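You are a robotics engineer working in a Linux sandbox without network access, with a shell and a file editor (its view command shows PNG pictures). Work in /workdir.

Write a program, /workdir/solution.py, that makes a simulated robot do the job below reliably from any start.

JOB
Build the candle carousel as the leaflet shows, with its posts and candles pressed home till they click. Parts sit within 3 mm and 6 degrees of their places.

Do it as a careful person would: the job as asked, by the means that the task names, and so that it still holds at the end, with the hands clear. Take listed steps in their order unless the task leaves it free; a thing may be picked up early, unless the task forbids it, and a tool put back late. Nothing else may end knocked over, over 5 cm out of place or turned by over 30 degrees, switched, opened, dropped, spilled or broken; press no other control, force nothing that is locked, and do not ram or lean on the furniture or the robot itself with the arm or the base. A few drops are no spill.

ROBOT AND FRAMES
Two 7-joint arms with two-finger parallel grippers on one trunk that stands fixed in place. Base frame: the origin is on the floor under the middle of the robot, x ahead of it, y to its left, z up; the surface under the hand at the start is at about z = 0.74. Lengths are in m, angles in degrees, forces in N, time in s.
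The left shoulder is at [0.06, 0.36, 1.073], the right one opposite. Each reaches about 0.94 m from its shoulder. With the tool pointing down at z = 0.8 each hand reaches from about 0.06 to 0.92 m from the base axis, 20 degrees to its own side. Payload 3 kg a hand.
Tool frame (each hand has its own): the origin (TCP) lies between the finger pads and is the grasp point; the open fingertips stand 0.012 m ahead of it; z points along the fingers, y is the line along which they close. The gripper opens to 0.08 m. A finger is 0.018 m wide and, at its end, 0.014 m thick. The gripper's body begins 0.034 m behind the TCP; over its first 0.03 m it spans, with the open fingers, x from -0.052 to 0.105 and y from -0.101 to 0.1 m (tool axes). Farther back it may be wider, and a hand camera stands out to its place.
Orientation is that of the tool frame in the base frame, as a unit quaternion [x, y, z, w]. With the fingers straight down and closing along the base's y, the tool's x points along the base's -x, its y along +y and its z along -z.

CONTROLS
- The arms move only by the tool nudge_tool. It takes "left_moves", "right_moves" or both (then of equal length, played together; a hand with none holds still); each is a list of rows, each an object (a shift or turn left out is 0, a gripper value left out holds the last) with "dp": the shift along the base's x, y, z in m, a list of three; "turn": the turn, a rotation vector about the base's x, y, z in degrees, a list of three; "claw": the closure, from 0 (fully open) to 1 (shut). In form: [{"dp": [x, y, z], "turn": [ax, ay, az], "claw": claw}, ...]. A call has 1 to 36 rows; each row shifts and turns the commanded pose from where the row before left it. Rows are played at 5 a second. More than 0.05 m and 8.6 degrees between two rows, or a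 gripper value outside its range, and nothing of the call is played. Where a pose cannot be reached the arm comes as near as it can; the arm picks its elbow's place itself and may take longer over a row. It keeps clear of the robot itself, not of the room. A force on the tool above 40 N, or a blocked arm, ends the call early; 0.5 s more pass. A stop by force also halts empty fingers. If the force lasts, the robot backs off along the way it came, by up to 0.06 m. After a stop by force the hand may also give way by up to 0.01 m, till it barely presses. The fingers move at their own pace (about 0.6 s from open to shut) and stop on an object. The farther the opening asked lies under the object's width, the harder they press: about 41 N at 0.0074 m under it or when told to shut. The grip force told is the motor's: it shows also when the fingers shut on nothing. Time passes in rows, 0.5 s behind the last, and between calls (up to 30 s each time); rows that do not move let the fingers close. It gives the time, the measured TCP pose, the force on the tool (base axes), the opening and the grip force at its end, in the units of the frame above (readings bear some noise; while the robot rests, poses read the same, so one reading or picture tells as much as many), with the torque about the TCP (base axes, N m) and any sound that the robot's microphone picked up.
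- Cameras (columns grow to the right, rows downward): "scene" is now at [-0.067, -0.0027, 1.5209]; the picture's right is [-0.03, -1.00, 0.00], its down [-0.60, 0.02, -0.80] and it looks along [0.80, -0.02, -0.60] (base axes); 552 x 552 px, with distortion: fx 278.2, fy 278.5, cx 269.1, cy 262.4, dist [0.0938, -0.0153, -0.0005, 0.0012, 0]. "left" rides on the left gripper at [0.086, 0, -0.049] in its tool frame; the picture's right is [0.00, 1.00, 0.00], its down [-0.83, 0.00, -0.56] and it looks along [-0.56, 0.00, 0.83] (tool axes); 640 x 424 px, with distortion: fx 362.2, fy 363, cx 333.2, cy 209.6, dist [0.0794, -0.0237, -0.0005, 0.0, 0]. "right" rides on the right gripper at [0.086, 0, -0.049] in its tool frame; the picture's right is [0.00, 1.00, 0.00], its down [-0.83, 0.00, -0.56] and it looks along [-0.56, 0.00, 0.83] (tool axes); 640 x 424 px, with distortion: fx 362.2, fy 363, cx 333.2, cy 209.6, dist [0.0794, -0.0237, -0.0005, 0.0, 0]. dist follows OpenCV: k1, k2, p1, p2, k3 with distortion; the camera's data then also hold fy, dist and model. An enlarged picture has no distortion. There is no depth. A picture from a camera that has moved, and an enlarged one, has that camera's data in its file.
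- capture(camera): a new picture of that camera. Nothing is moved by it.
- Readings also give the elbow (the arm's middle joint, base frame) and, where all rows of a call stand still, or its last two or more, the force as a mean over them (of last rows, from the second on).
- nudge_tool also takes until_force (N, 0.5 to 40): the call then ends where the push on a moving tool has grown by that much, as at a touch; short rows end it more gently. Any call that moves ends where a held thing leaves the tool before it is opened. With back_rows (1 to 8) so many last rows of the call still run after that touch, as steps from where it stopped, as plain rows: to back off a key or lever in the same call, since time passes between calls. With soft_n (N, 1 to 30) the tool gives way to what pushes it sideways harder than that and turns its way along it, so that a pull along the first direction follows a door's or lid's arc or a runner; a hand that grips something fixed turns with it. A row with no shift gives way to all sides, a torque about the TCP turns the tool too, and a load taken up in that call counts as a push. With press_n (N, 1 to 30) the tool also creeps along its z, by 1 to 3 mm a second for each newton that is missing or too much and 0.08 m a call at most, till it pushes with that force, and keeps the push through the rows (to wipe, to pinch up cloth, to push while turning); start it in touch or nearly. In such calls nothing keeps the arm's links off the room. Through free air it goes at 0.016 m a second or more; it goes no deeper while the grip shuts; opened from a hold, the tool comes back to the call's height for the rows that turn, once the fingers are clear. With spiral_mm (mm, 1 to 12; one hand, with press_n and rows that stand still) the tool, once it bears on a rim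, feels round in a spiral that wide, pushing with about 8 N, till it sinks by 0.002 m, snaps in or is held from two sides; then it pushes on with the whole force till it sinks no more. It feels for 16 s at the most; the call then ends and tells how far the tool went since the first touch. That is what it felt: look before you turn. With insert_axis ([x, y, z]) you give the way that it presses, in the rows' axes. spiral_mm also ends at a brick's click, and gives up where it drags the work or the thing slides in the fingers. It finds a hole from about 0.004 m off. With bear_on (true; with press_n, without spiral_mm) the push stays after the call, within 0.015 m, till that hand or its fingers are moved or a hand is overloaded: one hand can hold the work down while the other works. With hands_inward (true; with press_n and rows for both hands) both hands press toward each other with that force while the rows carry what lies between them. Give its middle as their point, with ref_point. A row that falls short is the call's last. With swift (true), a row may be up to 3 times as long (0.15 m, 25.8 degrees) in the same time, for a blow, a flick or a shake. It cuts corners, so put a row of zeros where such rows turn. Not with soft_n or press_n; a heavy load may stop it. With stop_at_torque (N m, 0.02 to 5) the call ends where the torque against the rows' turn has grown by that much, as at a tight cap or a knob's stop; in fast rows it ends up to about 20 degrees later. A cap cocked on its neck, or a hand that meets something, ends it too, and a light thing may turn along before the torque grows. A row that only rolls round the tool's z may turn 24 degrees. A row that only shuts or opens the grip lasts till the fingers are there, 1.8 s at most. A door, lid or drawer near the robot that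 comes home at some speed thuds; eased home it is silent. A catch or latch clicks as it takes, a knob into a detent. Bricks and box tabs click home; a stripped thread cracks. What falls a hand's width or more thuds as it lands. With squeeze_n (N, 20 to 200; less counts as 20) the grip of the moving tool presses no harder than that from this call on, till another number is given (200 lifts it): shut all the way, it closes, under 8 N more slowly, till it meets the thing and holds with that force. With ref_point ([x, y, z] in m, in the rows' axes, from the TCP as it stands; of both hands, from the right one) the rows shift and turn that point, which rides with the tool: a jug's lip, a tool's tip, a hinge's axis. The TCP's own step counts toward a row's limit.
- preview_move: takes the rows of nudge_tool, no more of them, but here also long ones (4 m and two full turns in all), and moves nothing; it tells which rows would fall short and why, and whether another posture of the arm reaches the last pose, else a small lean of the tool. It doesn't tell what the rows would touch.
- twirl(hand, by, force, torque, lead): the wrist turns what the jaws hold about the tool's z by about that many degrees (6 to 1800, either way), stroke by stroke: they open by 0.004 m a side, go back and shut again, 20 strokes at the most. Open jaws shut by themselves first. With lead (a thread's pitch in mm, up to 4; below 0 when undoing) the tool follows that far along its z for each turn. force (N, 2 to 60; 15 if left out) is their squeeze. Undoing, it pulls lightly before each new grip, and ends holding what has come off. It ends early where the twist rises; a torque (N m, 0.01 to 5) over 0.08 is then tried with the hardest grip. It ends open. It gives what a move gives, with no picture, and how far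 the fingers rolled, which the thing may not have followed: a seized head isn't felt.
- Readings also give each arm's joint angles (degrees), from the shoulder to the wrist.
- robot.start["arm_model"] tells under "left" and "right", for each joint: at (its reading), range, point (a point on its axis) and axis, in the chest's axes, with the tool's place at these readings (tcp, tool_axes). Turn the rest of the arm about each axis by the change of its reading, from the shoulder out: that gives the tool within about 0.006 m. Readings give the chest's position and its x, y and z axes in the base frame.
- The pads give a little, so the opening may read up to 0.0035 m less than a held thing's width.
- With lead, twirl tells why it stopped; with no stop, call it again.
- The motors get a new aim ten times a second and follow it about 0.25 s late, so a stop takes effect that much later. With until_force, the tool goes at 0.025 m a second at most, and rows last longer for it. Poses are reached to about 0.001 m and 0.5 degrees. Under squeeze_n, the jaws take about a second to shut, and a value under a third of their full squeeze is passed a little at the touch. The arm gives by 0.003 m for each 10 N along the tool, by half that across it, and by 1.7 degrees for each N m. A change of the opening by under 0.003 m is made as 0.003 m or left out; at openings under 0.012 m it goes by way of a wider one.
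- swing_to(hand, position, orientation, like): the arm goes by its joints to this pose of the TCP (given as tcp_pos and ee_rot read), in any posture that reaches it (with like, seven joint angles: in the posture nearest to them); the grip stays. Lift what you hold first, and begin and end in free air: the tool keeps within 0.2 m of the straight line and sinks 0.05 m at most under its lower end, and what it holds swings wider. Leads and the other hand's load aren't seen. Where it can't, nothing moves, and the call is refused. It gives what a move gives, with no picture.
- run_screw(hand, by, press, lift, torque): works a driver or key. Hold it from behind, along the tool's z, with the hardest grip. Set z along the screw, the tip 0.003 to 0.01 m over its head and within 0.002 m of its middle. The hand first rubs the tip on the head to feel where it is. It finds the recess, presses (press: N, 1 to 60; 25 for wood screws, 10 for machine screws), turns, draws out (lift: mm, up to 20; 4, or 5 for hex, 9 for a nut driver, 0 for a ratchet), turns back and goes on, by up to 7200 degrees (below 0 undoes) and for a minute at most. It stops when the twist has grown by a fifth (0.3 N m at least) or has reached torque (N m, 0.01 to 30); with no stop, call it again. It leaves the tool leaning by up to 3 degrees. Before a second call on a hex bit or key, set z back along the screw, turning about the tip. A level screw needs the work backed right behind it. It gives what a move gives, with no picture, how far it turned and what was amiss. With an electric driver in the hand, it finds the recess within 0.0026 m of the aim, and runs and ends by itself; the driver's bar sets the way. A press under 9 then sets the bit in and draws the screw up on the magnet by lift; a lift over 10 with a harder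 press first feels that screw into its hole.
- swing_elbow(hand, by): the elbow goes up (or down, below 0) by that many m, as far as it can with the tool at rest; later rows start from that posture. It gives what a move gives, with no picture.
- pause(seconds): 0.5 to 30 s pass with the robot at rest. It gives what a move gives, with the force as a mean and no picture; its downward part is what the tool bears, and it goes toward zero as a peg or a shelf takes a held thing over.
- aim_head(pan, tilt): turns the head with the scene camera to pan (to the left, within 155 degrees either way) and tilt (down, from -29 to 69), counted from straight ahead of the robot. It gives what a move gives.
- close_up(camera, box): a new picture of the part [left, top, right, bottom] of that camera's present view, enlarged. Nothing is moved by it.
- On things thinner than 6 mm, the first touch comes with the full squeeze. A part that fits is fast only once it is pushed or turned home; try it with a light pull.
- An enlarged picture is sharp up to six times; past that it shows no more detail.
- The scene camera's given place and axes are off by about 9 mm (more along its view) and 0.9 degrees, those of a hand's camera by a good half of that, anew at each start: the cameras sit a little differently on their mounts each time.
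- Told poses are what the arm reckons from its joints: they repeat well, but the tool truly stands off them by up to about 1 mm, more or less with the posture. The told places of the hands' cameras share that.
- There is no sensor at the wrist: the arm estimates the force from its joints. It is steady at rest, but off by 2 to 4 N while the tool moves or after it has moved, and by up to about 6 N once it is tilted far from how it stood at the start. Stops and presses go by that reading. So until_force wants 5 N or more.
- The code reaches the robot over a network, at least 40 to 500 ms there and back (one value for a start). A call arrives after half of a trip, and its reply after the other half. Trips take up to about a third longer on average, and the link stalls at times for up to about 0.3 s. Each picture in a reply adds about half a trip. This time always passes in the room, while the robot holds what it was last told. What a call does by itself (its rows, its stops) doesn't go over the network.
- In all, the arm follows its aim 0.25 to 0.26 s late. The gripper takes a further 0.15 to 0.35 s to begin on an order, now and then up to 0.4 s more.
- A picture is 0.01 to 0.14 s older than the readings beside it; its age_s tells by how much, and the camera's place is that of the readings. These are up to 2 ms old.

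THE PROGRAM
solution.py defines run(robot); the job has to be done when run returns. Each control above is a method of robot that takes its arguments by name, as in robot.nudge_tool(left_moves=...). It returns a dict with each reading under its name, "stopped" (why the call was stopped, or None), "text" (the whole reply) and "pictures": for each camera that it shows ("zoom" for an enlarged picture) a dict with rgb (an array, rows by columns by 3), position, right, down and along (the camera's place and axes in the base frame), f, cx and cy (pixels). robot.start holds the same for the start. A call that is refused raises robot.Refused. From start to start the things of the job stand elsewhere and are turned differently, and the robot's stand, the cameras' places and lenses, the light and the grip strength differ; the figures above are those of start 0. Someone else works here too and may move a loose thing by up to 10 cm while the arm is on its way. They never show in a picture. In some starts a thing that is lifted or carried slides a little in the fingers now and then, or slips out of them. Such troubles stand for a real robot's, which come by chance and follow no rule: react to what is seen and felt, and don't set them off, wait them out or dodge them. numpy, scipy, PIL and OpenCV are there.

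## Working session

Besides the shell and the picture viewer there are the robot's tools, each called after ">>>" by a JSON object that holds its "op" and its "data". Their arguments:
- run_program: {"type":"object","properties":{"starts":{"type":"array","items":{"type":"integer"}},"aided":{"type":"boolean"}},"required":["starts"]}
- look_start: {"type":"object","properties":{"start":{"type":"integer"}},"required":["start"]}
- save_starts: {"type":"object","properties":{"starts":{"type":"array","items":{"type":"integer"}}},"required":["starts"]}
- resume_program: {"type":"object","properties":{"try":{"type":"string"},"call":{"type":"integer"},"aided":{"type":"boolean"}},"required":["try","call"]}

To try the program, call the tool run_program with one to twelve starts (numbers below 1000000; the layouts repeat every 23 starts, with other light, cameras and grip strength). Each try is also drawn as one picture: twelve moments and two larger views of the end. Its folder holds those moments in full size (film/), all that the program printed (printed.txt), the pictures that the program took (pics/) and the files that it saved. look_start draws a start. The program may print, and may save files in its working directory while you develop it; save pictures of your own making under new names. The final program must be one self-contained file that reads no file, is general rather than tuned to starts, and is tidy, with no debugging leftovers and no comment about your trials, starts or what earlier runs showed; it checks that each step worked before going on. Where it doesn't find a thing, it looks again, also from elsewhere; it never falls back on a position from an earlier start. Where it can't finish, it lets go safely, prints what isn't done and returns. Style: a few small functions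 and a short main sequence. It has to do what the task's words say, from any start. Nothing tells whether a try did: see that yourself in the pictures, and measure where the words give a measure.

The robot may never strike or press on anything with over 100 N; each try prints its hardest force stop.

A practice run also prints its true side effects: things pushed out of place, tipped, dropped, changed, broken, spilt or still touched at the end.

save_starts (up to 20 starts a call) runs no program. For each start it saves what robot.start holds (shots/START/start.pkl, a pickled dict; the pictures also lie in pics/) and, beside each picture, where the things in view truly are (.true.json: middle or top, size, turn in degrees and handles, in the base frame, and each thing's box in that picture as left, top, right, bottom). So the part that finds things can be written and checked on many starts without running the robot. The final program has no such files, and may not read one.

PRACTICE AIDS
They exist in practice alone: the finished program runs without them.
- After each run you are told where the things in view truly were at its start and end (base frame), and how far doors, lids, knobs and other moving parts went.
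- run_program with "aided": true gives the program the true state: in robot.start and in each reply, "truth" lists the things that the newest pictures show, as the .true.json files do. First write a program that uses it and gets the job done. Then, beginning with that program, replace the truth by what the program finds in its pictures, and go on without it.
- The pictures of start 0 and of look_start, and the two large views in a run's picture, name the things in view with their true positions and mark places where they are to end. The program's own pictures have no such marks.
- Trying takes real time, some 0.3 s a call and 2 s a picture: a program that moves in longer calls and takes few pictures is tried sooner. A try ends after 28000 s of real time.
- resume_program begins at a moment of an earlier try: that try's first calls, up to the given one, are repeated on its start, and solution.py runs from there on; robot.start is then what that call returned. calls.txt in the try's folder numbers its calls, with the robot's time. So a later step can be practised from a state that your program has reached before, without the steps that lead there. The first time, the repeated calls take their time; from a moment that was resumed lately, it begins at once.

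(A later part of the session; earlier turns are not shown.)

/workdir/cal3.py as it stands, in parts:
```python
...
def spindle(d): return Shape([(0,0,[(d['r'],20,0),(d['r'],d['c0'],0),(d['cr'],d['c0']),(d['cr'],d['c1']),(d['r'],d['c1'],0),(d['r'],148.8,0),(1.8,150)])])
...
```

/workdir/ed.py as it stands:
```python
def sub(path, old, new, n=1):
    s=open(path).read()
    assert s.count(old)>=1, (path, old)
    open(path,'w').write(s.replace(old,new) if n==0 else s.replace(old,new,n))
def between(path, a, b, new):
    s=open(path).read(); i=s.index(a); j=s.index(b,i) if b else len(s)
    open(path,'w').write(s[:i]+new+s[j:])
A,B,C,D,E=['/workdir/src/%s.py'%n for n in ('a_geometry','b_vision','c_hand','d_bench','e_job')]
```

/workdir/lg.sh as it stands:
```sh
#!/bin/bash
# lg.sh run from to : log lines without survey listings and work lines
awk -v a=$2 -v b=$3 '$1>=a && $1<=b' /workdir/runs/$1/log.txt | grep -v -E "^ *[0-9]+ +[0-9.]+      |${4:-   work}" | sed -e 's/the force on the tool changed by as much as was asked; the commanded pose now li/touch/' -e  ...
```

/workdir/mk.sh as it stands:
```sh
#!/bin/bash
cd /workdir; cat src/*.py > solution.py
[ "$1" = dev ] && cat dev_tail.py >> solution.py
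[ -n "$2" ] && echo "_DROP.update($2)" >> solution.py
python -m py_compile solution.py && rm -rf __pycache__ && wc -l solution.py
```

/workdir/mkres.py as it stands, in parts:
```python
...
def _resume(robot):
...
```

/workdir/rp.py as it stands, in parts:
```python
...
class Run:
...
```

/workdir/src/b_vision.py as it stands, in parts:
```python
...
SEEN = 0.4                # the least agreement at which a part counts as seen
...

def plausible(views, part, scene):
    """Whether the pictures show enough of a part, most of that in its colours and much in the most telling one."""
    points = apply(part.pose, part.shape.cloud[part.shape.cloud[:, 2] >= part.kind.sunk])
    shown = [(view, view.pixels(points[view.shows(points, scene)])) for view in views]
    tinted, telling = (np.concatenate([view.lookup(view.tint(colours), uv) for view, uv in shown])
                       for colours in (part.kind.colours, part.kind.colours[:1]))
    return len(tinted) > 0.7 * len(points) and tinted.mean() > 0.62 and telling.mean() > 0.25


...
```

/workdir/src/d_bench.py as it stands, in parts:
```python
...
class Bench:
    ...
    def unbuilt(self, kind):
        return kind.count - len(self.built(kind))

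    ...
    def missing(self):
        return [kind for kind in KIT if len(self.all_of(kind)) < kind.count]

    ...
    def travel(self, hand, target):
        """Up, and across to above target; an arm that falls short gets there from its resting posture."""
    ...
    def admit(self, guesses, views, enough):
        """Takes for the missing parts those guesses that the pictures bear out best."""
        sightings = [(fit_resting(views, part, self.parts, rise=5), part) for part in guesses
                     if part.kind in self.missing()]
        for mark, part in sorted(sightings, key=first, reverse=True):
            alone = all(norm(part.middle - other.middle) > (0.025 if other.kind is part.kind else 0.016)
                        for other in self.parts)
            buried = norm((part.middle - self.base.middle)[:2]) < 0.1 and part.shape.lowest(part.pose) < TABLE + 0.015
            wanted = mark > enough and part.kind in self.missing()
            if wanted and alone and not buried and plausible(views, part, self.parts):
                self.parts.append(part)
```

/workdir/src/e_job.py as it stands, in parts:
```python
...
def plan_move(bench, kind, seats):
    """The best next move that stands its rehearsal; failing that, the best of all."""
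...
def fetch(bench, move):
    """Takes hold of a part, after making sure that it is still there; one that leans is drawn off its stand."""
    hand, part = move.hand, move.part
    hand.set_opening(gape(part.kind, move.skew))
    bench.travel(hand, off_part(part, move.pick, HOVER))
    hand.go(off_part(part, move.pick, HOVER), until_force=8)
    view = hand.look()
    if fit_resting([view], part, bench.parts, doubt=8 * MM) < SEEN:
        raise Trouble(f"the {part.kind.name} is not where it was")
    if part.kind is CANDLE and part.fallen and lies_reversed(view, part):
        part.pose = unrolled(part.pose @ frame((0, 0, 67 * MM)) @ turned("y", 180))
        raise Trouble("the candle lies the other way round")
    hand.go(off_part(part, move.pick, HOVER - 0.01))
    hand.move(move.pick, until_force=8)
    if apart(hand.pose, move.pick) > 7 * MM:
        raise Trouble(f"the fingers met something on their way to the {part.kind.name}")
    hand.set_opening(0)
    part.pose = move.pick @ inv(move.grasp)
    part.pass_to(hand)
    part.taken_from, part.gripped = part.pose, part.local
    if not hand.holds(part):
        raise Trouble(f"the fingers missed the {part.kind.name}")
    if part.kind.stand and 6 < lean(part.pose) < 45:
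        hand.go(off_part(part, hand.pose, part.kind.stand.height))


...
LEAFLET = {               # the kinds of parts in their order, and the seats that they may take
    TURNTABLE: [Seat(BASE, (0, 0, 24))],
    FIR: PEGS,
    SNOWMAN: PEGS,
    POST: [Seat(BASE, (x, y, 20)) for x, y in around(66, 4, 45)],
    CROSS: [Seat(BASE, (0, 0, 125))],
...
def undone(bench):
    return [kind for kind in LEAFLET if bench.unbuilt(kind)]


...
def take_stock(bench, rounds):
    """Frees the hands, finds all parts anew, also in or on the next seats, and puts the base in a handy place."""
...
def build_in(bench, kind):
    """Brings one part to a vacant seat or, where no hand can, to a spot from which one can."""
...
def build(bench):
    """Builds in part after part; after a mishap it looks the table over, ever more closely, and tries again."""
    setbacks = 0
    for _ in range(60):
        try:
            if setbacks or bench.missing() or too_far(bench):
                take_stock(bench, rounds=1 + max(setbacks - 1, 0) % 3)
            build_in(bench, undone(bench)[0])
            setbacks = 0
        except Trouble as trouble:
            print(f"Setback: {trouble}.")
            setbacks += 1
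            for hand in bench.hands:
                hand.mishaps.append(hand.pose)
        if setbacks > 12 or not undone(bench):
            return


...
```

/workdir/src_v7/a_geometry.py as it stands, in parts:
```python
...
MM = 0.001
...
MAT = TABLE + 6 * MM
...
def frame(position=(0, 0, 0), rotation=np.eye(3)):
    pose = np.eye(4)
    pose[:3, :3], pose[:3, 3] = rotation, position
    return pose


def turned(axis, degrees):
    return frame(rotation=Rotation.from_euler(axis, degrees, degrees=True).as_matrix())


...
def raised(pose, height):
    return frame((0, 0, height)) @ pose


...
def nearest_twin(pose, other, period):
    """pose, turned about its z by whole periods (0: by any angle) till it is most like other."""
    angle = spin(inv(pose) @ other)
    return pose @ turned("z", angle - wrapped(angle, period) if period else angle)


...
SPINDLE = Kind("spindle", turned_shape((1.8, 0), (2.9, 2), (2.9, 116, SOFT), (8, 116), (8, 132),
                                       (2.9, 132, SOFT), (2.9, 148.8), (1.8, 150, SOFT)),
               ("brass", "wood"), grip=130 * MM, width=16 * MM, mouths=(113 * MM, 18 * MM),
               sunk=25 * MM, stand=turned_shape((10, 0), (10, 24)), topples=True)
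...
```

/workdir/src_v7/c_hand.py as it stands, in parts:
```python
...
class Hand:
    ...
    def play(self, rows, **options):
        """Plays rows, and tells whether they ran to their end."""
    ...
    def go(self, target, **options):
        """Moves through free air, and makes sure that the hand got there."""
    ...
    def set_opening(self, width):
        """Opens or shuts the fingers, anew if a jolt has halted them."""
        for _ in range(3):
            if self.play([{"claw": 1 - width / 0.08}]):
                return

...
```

```bash
cd /workdir; cat > t_slip.py <<'E'
from rp import *
R=Run('045_start41')
for c in range(54,61):
    n,k,o=R.log[c-1]
    t=[t for t in o.get('truth',[]) if 'spindle' in t['name']]
    print(c,n,{a:(len(b) if isinstance(b,list) else b) for a,b in k.items()},o.get('t'),o.get('left_tcp_pos'),o.get('left_contact_force'),o.get('left_gripper_width'),o.get('left_grasp_force'),t and (t[0]['centre'],t[0].get('tilt')),o.get('stopped'))
E
python t_slip.py; grep -h "FELL" <(python ev.py 039_start139 038_start1 037_start1 036_start1 2>/dev/null) | head -20; ls runs | tr '\n' ' ' | tail -c 900
```

```text
54 capture {'camera': 'left'} None None None None None ([0.569, 0.122, 0.829], 18) None
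55 nudge_tool {'left_moves': 1} 701.7 [0.5459, 0.0985, 0.9282] [-0.3, -0.4, 2.6] 0.028 0.0 ([0.569, 0.122, 0.829], 18) None
56 nudge_tool {'left_moves': 2, 'until_force': 8} 704.3 [0.5565, 0.1093, 0.8809] [0.3, -0.2, 3.6] 0.028 0.1 ([0.569, 0.122, 0.829], 18) None
57 nudge_tool {'left_moves': 1} 705.5 [0.5565, 0.1093, 0.881] [0.2, -0.2, 3.9] 0.015 30.8 ([0.569, 0.122, 0.829], 18) None
58 nudge_tool {'left_moves': 1} 706.3 [0.5516, 0.1032, 0.9034] [0.9, 1.8, 0.1] 0.0158 0.0 ([0.559, 0.101, 0.821], 10) None
59 nudge_tool {'left_moves': 4} 706.8 [0.5516, 0.1032, 0.9124] [2.3, -1.2, 1.1] 0.0 23.8 ([0.419, 0.03, 0.436], 4) stopped in row 1 (left hand): the held thing left the tool; the commanded pose is now the measured one
60 nudge_tool {'left_moves': 1} 708.2 [0.5517, 0.1033, 0.9124] [2.4, -1.3, 1.6] 0.028 0.1 ([0.45, 0.103, 0.007], 87) None
132 ** FELL carousel base [ 0.7 0.2 -27.5] now [662. 15. 758.] tilt 0
31_start74 031_start75 031_start76 031_start77 031_start78 031_start79 031_start80 032_start74 033_start74 034_start74 035_start100 035_start101 035_start102 035_start103 035_start92 035_start93 035_start94 035_start95 035_start96 035_start97 035_start98 035_start99 036_start115 036_start116 036_start117 036_start119 036_start120 036_start122 037_start122 038_start139 038_start142 038_start146 038_start148 039_start138 039_start139 039_start140 039_start141 039_start143 039_start144 039_start145 039_start147 039_start149 040_start12 040_start13 040_start14 040_start15 040_start16 040_start17 040_start18 040_start19 040_start20 040_start21 040_start22 041_start12 041_start13 041_start15 041_start17 041_start22 042_start161 042_start35 042_start36 042_start37 042_start38 042_start39 042_start40 042_start41 042_start42 042_start43 042_start44 042_start45 043_start41 044_start41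 045_start41 
```

```bash
cd /workdir; grep -h -E "spindle \[.*lean (8|9)[0-9]" runs/0[0-3]*/log.txt runs/04[01]*/log.txt 2>/dev/null | grep -v -E "CHOOSE|DETOUR" | head; cat > /tmp/e2.py <<'E'
from ed import *
sub(B,'def plausible(','''def proof(part):
    """The least agreement at which a part counts as seen; many an edge looks somewhat like a fallen spindle."""
    return 0.6 if part.kind is SPINDLE and part.fallen else SEEN


def plausible(''')
sub(D,'wanted = mark > enough and part.kind in self.missing()','wanted = mark > max(enough, proof(part)) and part.kind in self.missing()')
sub(E,'doubt=8 * MM) < SEEN:','doubt=8 * MM) < proof(part):')
sub(E,'            setbacks += 1\n','            setbacks += 4 if bench.missing() else 1\n')
E
python /tmp/e2.py
cat > /tmp/extra.py <<'E'
def _run(robot):
    bench,steps=_resume(robot)
    take_stock(bench,1)
    try: build_in(bench, SPINDLE)
    except Trouble as e: print('trouble', e)
    print('undone',[k.name for k in undone(bench)])
E
python mkres.py 043_start41 351 /tmp/extra.py
```

```text
 502  763.5      spindle [567.3 210.3 750.4] lean 90.7 spin -13 0.59 vs truth [-2.6  0.8  0.5]
 534  840.7      spindle [567.8 209.9 750.4] lean 91.0 spin -13 0.67 vs truth [-2.1  0.5  0.1]
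 566  897.2      spindle [567.2 209.9 750.6] lean 90.8 spin -13 0.64 vs truth [-2.5  0.6  0.6]
 598  951.8      spindle [569.3 208.1 750.2] lean 91.9 spin -12 0.74 vs truth [ 0.6 -0.6 -1.3]
 622  991.8      spindle [567.6 209.6 750.4] lean 91.3 spin -13 0.68 vs truth [-1.2  0.3 -0.4]
 654 1048.6      spindle [566.7 209.3 750.2] lean 90.8 spin -12 0.68 vs truth [-1.9  0.7  0.1]
 686 1104.5      spindle [566.1 208.8 750.5] lean 90.8 spin -12 0.66 vs truth [-2.5  0.5  0.4]
 718 1162.0      spindle [565.4 208.8 749.8] lean 90.6 spin -11 0.66 vs truth [-2.1  0.9 -0.1]
 750 1216.3      spindle [565.  208.2 750.3] lean 90.7 spin -11 0.67 vs truth [-2.4  0.7  0.4]
  33  857.6      spindle [563.1 209.9 750.5] lean 91.1 spin -12 0.66 vs truth [-0.7 -0.1  0.1]
1572 solution.py
```

>>> {"op": "resume_program", "data": {"try": "042_start41", "call": 353, "aided": true}}

```text
start 41: the program ran to its end; ended at 733 s after 78 calls; force stops 0; side effects: none; picture: runs/046_start41/film.png
truly, at the start (base frame, m): carousel base middle [0.688, -0.026, 0.758], turned -91.0 degrees; carousel turntable middle [0.676, 0.155, 0.761], turned -90.0 degrees; wooden snowman middle [0.752, 0.178, 0.773], turned -97.0 degrees; wooden fir middle [0.576, 0.275, 0.773], turned -90.0 degrees; wooden fir middle [0.576, 0.213, 0.773], turned -90.0 degrees; top cross middle [0.689, 0.331, 0.758], turned 54.0 degrees; brass spindle middle [0.588, 0.139, 0.821], turned -90.0 degrees; vane wheel middle [0.683, -0.328, 0.769], turned -96.0 degrees; turned post middle [0.826, 0.327, 0.804], turned -90.0 degrees; turned post middle [0.826, 0.267, 0.804], turned -90.0 degrees; turned post middle [0.826, 0.207, 0.804], turned -90.0 degrees; turned post middle [0.826, 0.147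, 0.804], turned -90.0 degrees; slim candle middle [0.555, -0.204, 0.781], turned -93.0 degrees; slim candle middle [0.552, -0.264, 0.781], turned -93.0 degrees; slim candle middle [0.55, -0.324, 0.781], turned -93.0 degrees; slim candle middle [0.547, -0.384, 0.781], turned -93.0 degrees
truly, at the end (base frame, m): carousel base middle [0.61, -0.028, 0.758], turned -90.0 degrees; carousel turntable middle [0.61, -0.027, 0.779], turned -32.0 degrees; wooden snowman middle [0.594, -0.054, 0.797], turned 143.0 degrees; wooden fir middle [0.641, -0.028, 0.797], turned -45.0 degrees; wooden fir middle [0.596, 0.0, 0.797], turned -75.0 degrees; top cross middle [0.609, -0.028, 0.877], turned -1.0 degrees; brass spindle middle [0.61, -0.028, 0.851], turned -66.0 degrees; vane wheel middle [0.683, -0.328, 0.769], turned -96.0 degrees; turned post middle [0.563, 0.019, 0.819], turned 165.0 degrees; turned post middle [0.563, -0.074, 0.819], turned -165.0 degrees; turned post middle [0.656, -0.075, 0.819], turned -75.0 degrees; turned post middle [0.657, 0.019, 0.819], turned 163.0 degrees; slim candle middle [0.555, -0.204, 0.781], turned -93.0 degrees; slim candle middle [0.552, -0.264, 0.781], turned -93.0 degrees; slim candle middle [0.55, -0.324, 0.781], turned -93.0 degrees; slim candle middle [0.547, -0.384, 0.781], turned -93.0 degrees
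undone ['candle', 'vane wheel']
```

```bash
cd /workdir; sed -i 's/return 0.6 if part.kind is SPINDLE and part.fallen/return 0.56 if part.kind is SPINDLE and part.fallen/' src/b_vision.py
cat > /tmp/extra.py <<'E'
def _run(robot):
    bench,steps=_resume(robot)
    move = plan_move(bench, SPINDLE, LEAFLET[SPINDLE]); hand, part = move.hand, move.part
    fetch(bench, move)
    goal = frame((0.66, 0.22, MAT + 0.004)) @ turned("x", -10) @ turned("y", 8)
    goal = nearest_twin(goal, part.pose, 0) @ inv(part.local)
    bench.travel(hand, goal); hand.go(goal); hand.set_opening(0.08); hand.play([{}] * 8); hand.set_opening(0)
    hand.go(raised(hand.pose, 0.05))
    for i in range(4):
        try:
            if i == 0 or bad: take_stock(bench, 1)
            bad = False
            build_in(bench, SPINDLE)
        except Trouble as e: print('trouble', e); bad = True
        if not bench.unbuilt(SPINDLE): break
    print('undone',[k.name for k in undone(bench)])
E
python mkres.py 043_start41 351 /tmp/extra.py; sed -n '343,352p' runs/043_start41/calls.txt | tr '\n' ';'
```

```text
1572 solution.py
343 588.8 s nudge_tool;344 589.8 s nudge_tool;345 589.9 s capture;346 593.4 s preview_move;347 594.6 s nudge_tool;348 596.2 s nudge_tool;349 597.0 s nudge_tool;350 598.0 s nudge_tool;351 598.1 s capture;352 599.0 s nudge_tool;
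```

>>> {"op": "resume_program", "data": {"try": "042_start41", "call": 341, "aided": true}}

```text
start 41: the program ran to its end; ended at 701 s after 80 calls; force stops 0; side effects: none; picture: runs/047_start41/film.png
truly, at the start (base frame, m): carousel base middle [0.688, -0.026, 0.758], turned -91.0 degrees; carousel turntable middle [0.676, 0.155, 0.761], turned -90.0 degrees; wooden snowman middle [0.752, 0.178, 0.773], turned -97.0 degrees; wooden fir middle [0.576, 0.275, 0.773], turned -90.0 degrees; wooden fir middle [0.576, 0.213, 0.773], turned -90.0 degrees; top cross middle [0.689, 0.331, 0.758], turned 54.0 degrees; brass spindle middle [0.588, 0.139, 0.821], turned -90.0 degrees; vane wheel middle [0.683, -0.328, 0.769], turned -96.0 degrees; turned post middle [0.826, 0.327, 0.804], turned -90.0 degrees; turned post middle [0.826, 0.267, 0.804], turned -90.0 degrees; turned post middle [0.826, 0.207, 0.804], turned -90.0 degrees; turned post middle [0.826, 0.147, 0.804], turned -90.0 degrees; slim candle middle [0.555, -0.204, 0.781], turned -93.0 degrees; slim candle middle [0.552, -0.264, 0.781], turned -93.0 degrees; slim candle middle [0.55, -0.324, 0.781], turned -93.0 degrees; slim candle middle [0.547, -0.384, 0.781], turned -93.0 degrees
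truly, at the end (base frame, m): carousel base middle [0.61, -0.028, 0.758], turned -90.0 degrees; carousel turntable middle [0.61, -0.028, 0.779], turned -32.0 degrees; wooden snowman middle [0.594, -0.054, 0.797], turned 143.0 degrees; wooden fir middle [0.641, -0.028, 0.797], turned -45.0 degrees; wooden fir middle [0.596, 0.0, 0.797], turned -75.0 degrees; top cross middle [0.609, -0.028, 0.877], turned 0.0 degrees; brass spindle middle [0.61, -0.027, 0.851], turned -108.0 degrees; vane wheel middle [0.683, -0.328, 0.769], turned -96.0 degrees; turned post middle [0.563, 0.019, 0.819], turned 165.0 degrees; turned post middle [0.563, -0.074, 0.819], turned -165.0 degrees; turned post middle [0.656, -0.075, 0.819], turned -75.0 degrees; turned post middle [0.657, 0.019, 0.819], turned 163.0 degrees; slim candle middle [0.555, -0.204, 0.781], turned -93.0 degrees; slim candle middle [0.552, -0.264, 0.781], turned -93.0 degrees; slim candle middle [0.55, -0.324, 0.781], turned -93.0 degrees; slim candle middle [0.547, -0.384, 0.781], turned -93.0 degrees
undone ['candle', 'vane wheel']
```

```bash
cd /workdir; grep -E "spindle|TROUBLE|inspected|inserted" runs/047_start41/log.txt | cut -c1-170; ./mk.sh; awk 'length>120' solution.py | wc -l; python -m pyflakes solution.py 2>&1 | head -3; diff solution_clean_v7.py solution.py; cp solution.py solution_clean_v8.py; rm -rf src_v8; cp -r src src_v8
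```

```text
   2  585.9 CHOOSE True left spindle [584.8 137.2 745.3] lean 2.7 spin 0 | tool [589.7 140.6 875.2] lean 177.3 spin -60 | to [610.9 -26.2 905.9] lean 179.9 spin -75 
   7  592.4    rest spindle moved [-0.6 -1.   0.3] lean 3.3 0.89 vs truth [-0.6 -1.  -0.5]
  40  635.0      spindle [579.9 142.1 745.2] lean 1.7 spin -0 0.74 vs truth [-2.5  1.9 -0.8]
  45  653.8 CHOOSE True left spindle [579.9 142.1 745.2] lean 1.7 spin -0 | tool [577.5 145.2 875.1] lean 178.3 spin -60 | to [609.1 -28.  905.6] lean 179.9 spin -75 
  50  662.2    rest spindle moved [ 4.5 -5.1  0.6] lean 4.6 0.89 vs truth [-0.5 -0.4 -0.5]
  76  697.6   inserted True [ 0.1  0.7 -0.5] lean 0.3 spin -0
  80  700.9    rest spindle moved [ 0.6 -0.2 -0.3] lean 0.3 0.94 vs truth [-0.5 -0.8  0. ]
  80  700.9 DONE spindle left: 0
1478 solution.py
0
python3.13: No module named pyflakes
475a476,480
> def proof(part):
>     """The least agreement at which a part counts as seen; many an edge looks somewhat like a fallen spindle."""
>     return 0.56 if part.kind is SPINDLE and part.fallen else SEEN
> 
> 
477c482
<     """Whether the pictures show enough of a part, and most of that has its colours."""
---
>     """Whether the pictures show enough of a part, most of that in its colours and much in the most telling one."""
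479,481c484,487
<     tinted = np.concatenate([view.lookup(view.tint(part.kind.colours), view.pixels(points[view.shows(points, scene)]))
<                              for view in views])
<     return len(tinted) > 0.7 * len(points) and tinted.mean() > 0.62
---
>     shown = [(view, view.pixels(points[view.shows(points, scene)])) for view in views]
>     tinted, telling = (np.concatenate([view.lookup(view.tint(colours), uv) for view, uv in shown])
>                        for colours in (part.kind.colours, part.kind.colours[:1]))
>     return len(tinted) > 0.7 * len(points) and tinted.mean() > 0.62 and telling.mean() > 0.25
598a605,613
> def jammed(views, kind, stand, scene):
>     """A part that may have dropped back onto its stand, and stuck there aslant."""
>     part, mouth = Part(kind, stand.pose), frame(apply(stand.pose, (0, 0, stand.shape.height)))
>     starts = [mouth @ twist(np.radians([0, 0, 0, *tilt, 0])) @ frame((0, 0, -0.6 * stand.shape.height))
>               for tilt in sorted(grid(*[range(-24, 25, 8)] * 2), key=norm)]
>     best_fit(views, [part], scene, starts, lambda: frame(part.middle), (4, 4, 5, 8, 8, 8))
>     return part
> 
> 
962a978,979
>             guesses += [jammed(fresh, kind, stand, self.parts) for kind in self.missing()
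>                         for stand in self.stands if stand.shape is kind.stand]
984c1001
<             wanted = mark > enough and part.kind in self.missing()
---
>             wanted = mark > max(enough, proof(part)) and part.kind in self.missing()
1162a1180,1184
> def off_part(part, pose, height):
>     """A pose drawn back from a part: along its axis or, if it has fallen, straight up."""
>     return raised(pose, height) if part.fallen else frame(height * part.pose[:3, 2]) @ pose
> 
> 
1164c1186
<     """Takes hold of a part, after making sure that it is still there."""
---
>     """Takes hold of a part, after making sure that it is still there; one that leans is drawn off its stand."""
1167,1168c1189,1190
<     bench.travel(hand, raised(move.pick, HOVER))
<     hand.go(raised(move.pick, HOVER), until_force=8)
---
>     bench.travel(hand, off_part(part, move.pick, HOVER))
>     hand.go(off_part(part, move.pick, HOVER), until_force=8)
1170c1192
<     if fit_resting([view], part, bench.parts, doubt=8 * MM) < SEEN:
---
>     if fit_resting([view], part, bench.parts, doubt=8 * MM) < proof(part):
1175c1197
<     hand.go(raised(move.pick, HOVER - 0.01))
---
>     hand.go(off_part(part, move.pick, HOVER - 0.01))
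1184a1207,1208
>     if part.kind.stand and 6 < lean(part.pose) < 45:
>         hand.go(off_part(part, hand.pose, part.kind.stand.height))
1434c1458
<             setbacks += 1
---
>             setbacks += 4 if bench.missing() else 1
```

```bash
cd /workdir; ./lg.sh 047_start41 0 45 | cut -c1-170; cat > /tmp/t.py <<'E'
from rp import *
R=Run('047_start41')
for c in range(7,22):
    n,k,o=R.log[c-1]
    t=[t for t in o.get('truth',[]) if 'spindle' in t['name']]
    print(c,n,{a:(len(b) if isinstance(b,list) else b) for a,b in k.items()},o.get('left_tcp_pos'),o.get('left_gripper_width'),o.get('left_grasp_force'),t and (t[0]['centre'],t[0].get('tilt')),(o.get('stopped') or '')[:50])
E
python /tmp/t.py
```

```text
 2 585.9 CHOOSE True left spindle [584.8 137.2 745.3] lean 2.7 spin 0 | tool [589.7 140.6 875.2] lean 177.3 spin -60 | to [610.9 -26.2 905.9] lean 179.9 spin -75 
 7 592.4 rest spindle moved [-0.6 -1. 0.3] lean 3.3 0.89 vs truth [-0.6 -1. -0.5]
 10 597.4 fetched [584.2 136.2 745.6] lean 3.3 spin 0 vs truth [-0.6 -1. -0.5] w 15.0 local [ -0.3 0.3 130.7] lean 179.7 spin -60 skew 0
 11 598.6 -> row 2 (left hand): the held thing left the tool; the commanded pose is now the measured one [] [0.5895, 0.1419, 0.9265] [2.1, -1.3, 1.0] 0.0
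 40 635.0 figures 3 [ 0.4 0.4 23.7] lean 0.3 spin 119 ['0.85', '0.72', '0.81']
 40 635.0 survey 4 views 12s
 40 635.0 base at [608.7 -27.9 739.6] lean 0.1 spin -0
 45 653.8 CHOOSE True left spindle [579.9 142.1 745.2] lean 1.7 spin -0 | tool [577.5 145.2 875.1] lean 178.3 spin -60 | to [609.1 -28. 905.6] lean 179.9 spin -75 
7 capture {'camera': 'left'} None None None ([0.588, 0.14, 0.821], 3) 
8 nudge_tool {'left_moves': 1} [0.5921, 0.1429, 0.925] 0.0283 0.1 ([0.588, 0.14, 0.821], 3) 
9 nudge_tool {'left_moves': 2, 'until_force': 8} [0.59, 0.1415, 0.8759] 0.0283 0.1 ([0.588, 0.14, 0.821], 3) 
10 nudge_tool {'left_moves': 1} [0.59, 0.1415, 0.876] 0.015 30.9 ([0.588, 0.14, 0.821], 3) 
11 nudge_tool {'left_moves': 2} [0.5895, 0.1419, 0.9265] 0.0 22.7 ([0.581, 0.142, 0.821], 5) stopped in row 2 (left hand): the held thing left 
12 nudge_tool {'left_moves': 4} [0.6784, 0.2416, 0.9274] 0.0 21.8 ([0.581, 0.142, 0.821], 5) 
13 nudge_tool {'left_moves': 2} [0.6787, 0.2443, 0.8771] 0.0 22.5 ([0.581, 0.142, 0.821], 5) 
14 nudge_tool {'left_moves': 1} [0.6782, 0.2442, 0.8771] 0.0799 0.0 ([0.581, 0.142, 0.821], 5) 
15 nudge_tool {'left_moves': 8} [0.6782, 0.2442, 0.8772] 0.0799 0.0 ([0.581, 0.142, 0.821], 5) 
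16 nudge_tool {'left_moves': 1} [0.6782, 0.2442, 0.8772] 0.0 23.9 ([0.581, 0.142, 0.821], 5) 
17 nudge_tool {'left_moves': 2} [0.6778, 0.2443, 0.9273] 0.0 24.4 ([0.581, 0.142, 0.821], 5) 
18 nudge_tool {'left_moves': 1} [0.6778, 0.2443, 0.927] 0.028 0.1 ([0.581, 0.142, 0.821], 5) 
19 nudge_tool {'left_moves': 2} [0.6781, 0.244, 0.9872] 0.028 0.1 ([0.581, 0.142, 0.821], 5) 
20 nudge_tool {'left_moves': 2} [0.6775, 0.2438, 1.0499] 0.028 0.0 ([0.581, 0.142, 0.821], 5) 
21 nudge_tool {'left_moves': 9} [0.5008, 0.1143, 1.0494] 0.028 0.0 ([0.581, 0.142, 0.821], 5) 
```

```bash
cd /workdir; python mkres.py 043_start41 351 /tmp/extra.py
```

```text
1572 solution.py
```

>>> {"op": "resume_program", "data": {"try": "043_start41", "call": 345, "aided": true}}

```text
start 41: the program ran to its end; ended at 815 s after 119 calls; force stops 0; side effects: none; picture: runs/048_start41/film.png
truly, at the start (base frame, m): carousel base middle [0.688, -0.026, 0.758], turned -91.0 degrees; carousel turntable middle [0.676, 0.155, 0.761], turned -90.0 degrees; wooden snowman middle [0.752, 0.178, 0.773], turned -97.0 degrees; wooden fir middle [0.576, 0.275, 0.773], turned -90.0 degrees; wooden fir middle [0.576, 0.213, 0.773], turned -90.0 degrees; top cross middle [0.689, 0.331, 0.758], turned 54.0 degrees; brass spindle middle [0.588, 0.139, 0.821], turned -90.0 degrees; vane wheel middle [0.683, -0.328, 0.769], turned -96.0 degrees; turned post middle [0.826, 0.327, 0.804], turned -90.0 degrees; turned post middle [0.826, 0.267, 0.804], turned -90.0 degrees; turned post middle [0.826, 0.207, 0.804], turned -90.0 degrees; turned post middle [0.826, 0.147, 0.804], turned -90.0 degrees; slim candle middle [0.555, -0.204, 0.781], turned -93.0 degrees; slim candle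 middle [0.552, -0.264, 0.781], turned -93.0 degrees; slim candle middle [0.55, -0.324, 0.781], turned -93.0 degrees; slim candle middle [0.547, -0.384, 0.781], turned -93.0 degrees
truly, at the end (base frame, m): carousel base middle [0.611, -0.026, 0.758], turned -90.0 degrees; carousel turntable middle [0.612, -0.026, 0.779], turned -34.0 degrees; wooden snowman middle [0.594, -0.051, 0.797], turned 139.0 degrees; wooden fir middle [0.643, -0.028, 0.797], turned -50.0 degrees; wooden fir middle [0.598, 0.002, 0.797], turned -80.0 degrees; top cross middle [0.611, -0.027, 0.877], turned 0.0 degrees; brass spindle middle [0.612, -0.026, 0.851], turned 114.0 degrees; vane wheel middle [0.683, -0.328, 0.769], turned -96.0 degrees; turned post middle [0.565, -0.073, 0.819], turned -150.0 degrees; turned post middle [0.658, -0.073, 0.819], turned -90.0 degrees; turned post middle [0.565, 0.021, 0.819], turned -165.0 degrees; turned post middle [0.658, 0.02, 0.819], turned 163.0 degrees; slim candle middle [0.555, -0.204, 0.781], turned -93.0 degrees; slim candle middle [0.552, -0.264, 0.781], turned -93.0 degrees; slim candle middle [0.55, -0.324, 0.781], turned -93.0 degrees; slim candle middle [0.547, -0.384, 0.781], turned -93.0 degrees
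undone ['candle', 'vane wheel']
```

```bash
cd /workdir; grep -E "spindle|TROUBLE|inspected|inserted|held thing" runs/048_start41/log.txt | cut -c1-170; ./mk.sh; cmp solution.py solution_clean_v8.py && echo clean
```

```text
   2  591.0 CHOOSE True left spindle [584.8 137.2 745.3] lean 2.7 spin 0 | tool [589.7 140.6 875.2] lean 177.3 spin -60 | to [610.9 -26.2 905.9] lean 179.9 spin -75 
   7  597.8    rest spindle moved [-0.1 -0.4  0.3] lean 3.2 0.94 vs truth [-0.2 -0.4 -0.5]
  64  704.7      spindle [635.  189.9 750.3] lean 88.5 spin 54 0.67 vs truth [-0.7 -1.6  0.3]
  69  740.5 CHOOSE True left spindle [635.  189.9 750.3] lean 88.5 spin 54 | tool [711.7 294.8 762.3] lean 141.5 spin 54 | to [609.3 -18.6 906.1] lean 130.3 spin -75 
  74  747.5    rest spindle moved [ 1.2  0.6 -0.9] lean 87.7 0.83 vs truth [-0.2 -0.6  0.5]
  85  764.9    inspected [94.9 -0.2 89.2] lean 130.0 spin -0 0.75 vs truth [-0.4 -0.7  0.3] 0.3s
 115  812.2   inserted True [-0.8  0.6 -0.6] lean 0.3 spin 0
 119  815.3    rest spindle moved [ 0.6  1.1 -0.2] lean 0.3 0.89 vs truth [-0.8 -0.1 -0.2]
 119  815.3 DONE spindle left: 0
1478 solution.py
clean
```

```bash
cd /workdir; ls runs | grep -E "start(23[1-9]|24[0-2])$"; ls shots | grep -E "^(23[1-9]|24[0-2])$"; cmp solution.py solution_clean_v8.py && grep -c -E "_log|truth|pickle|open\(" solution.py
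```

```text
0
```

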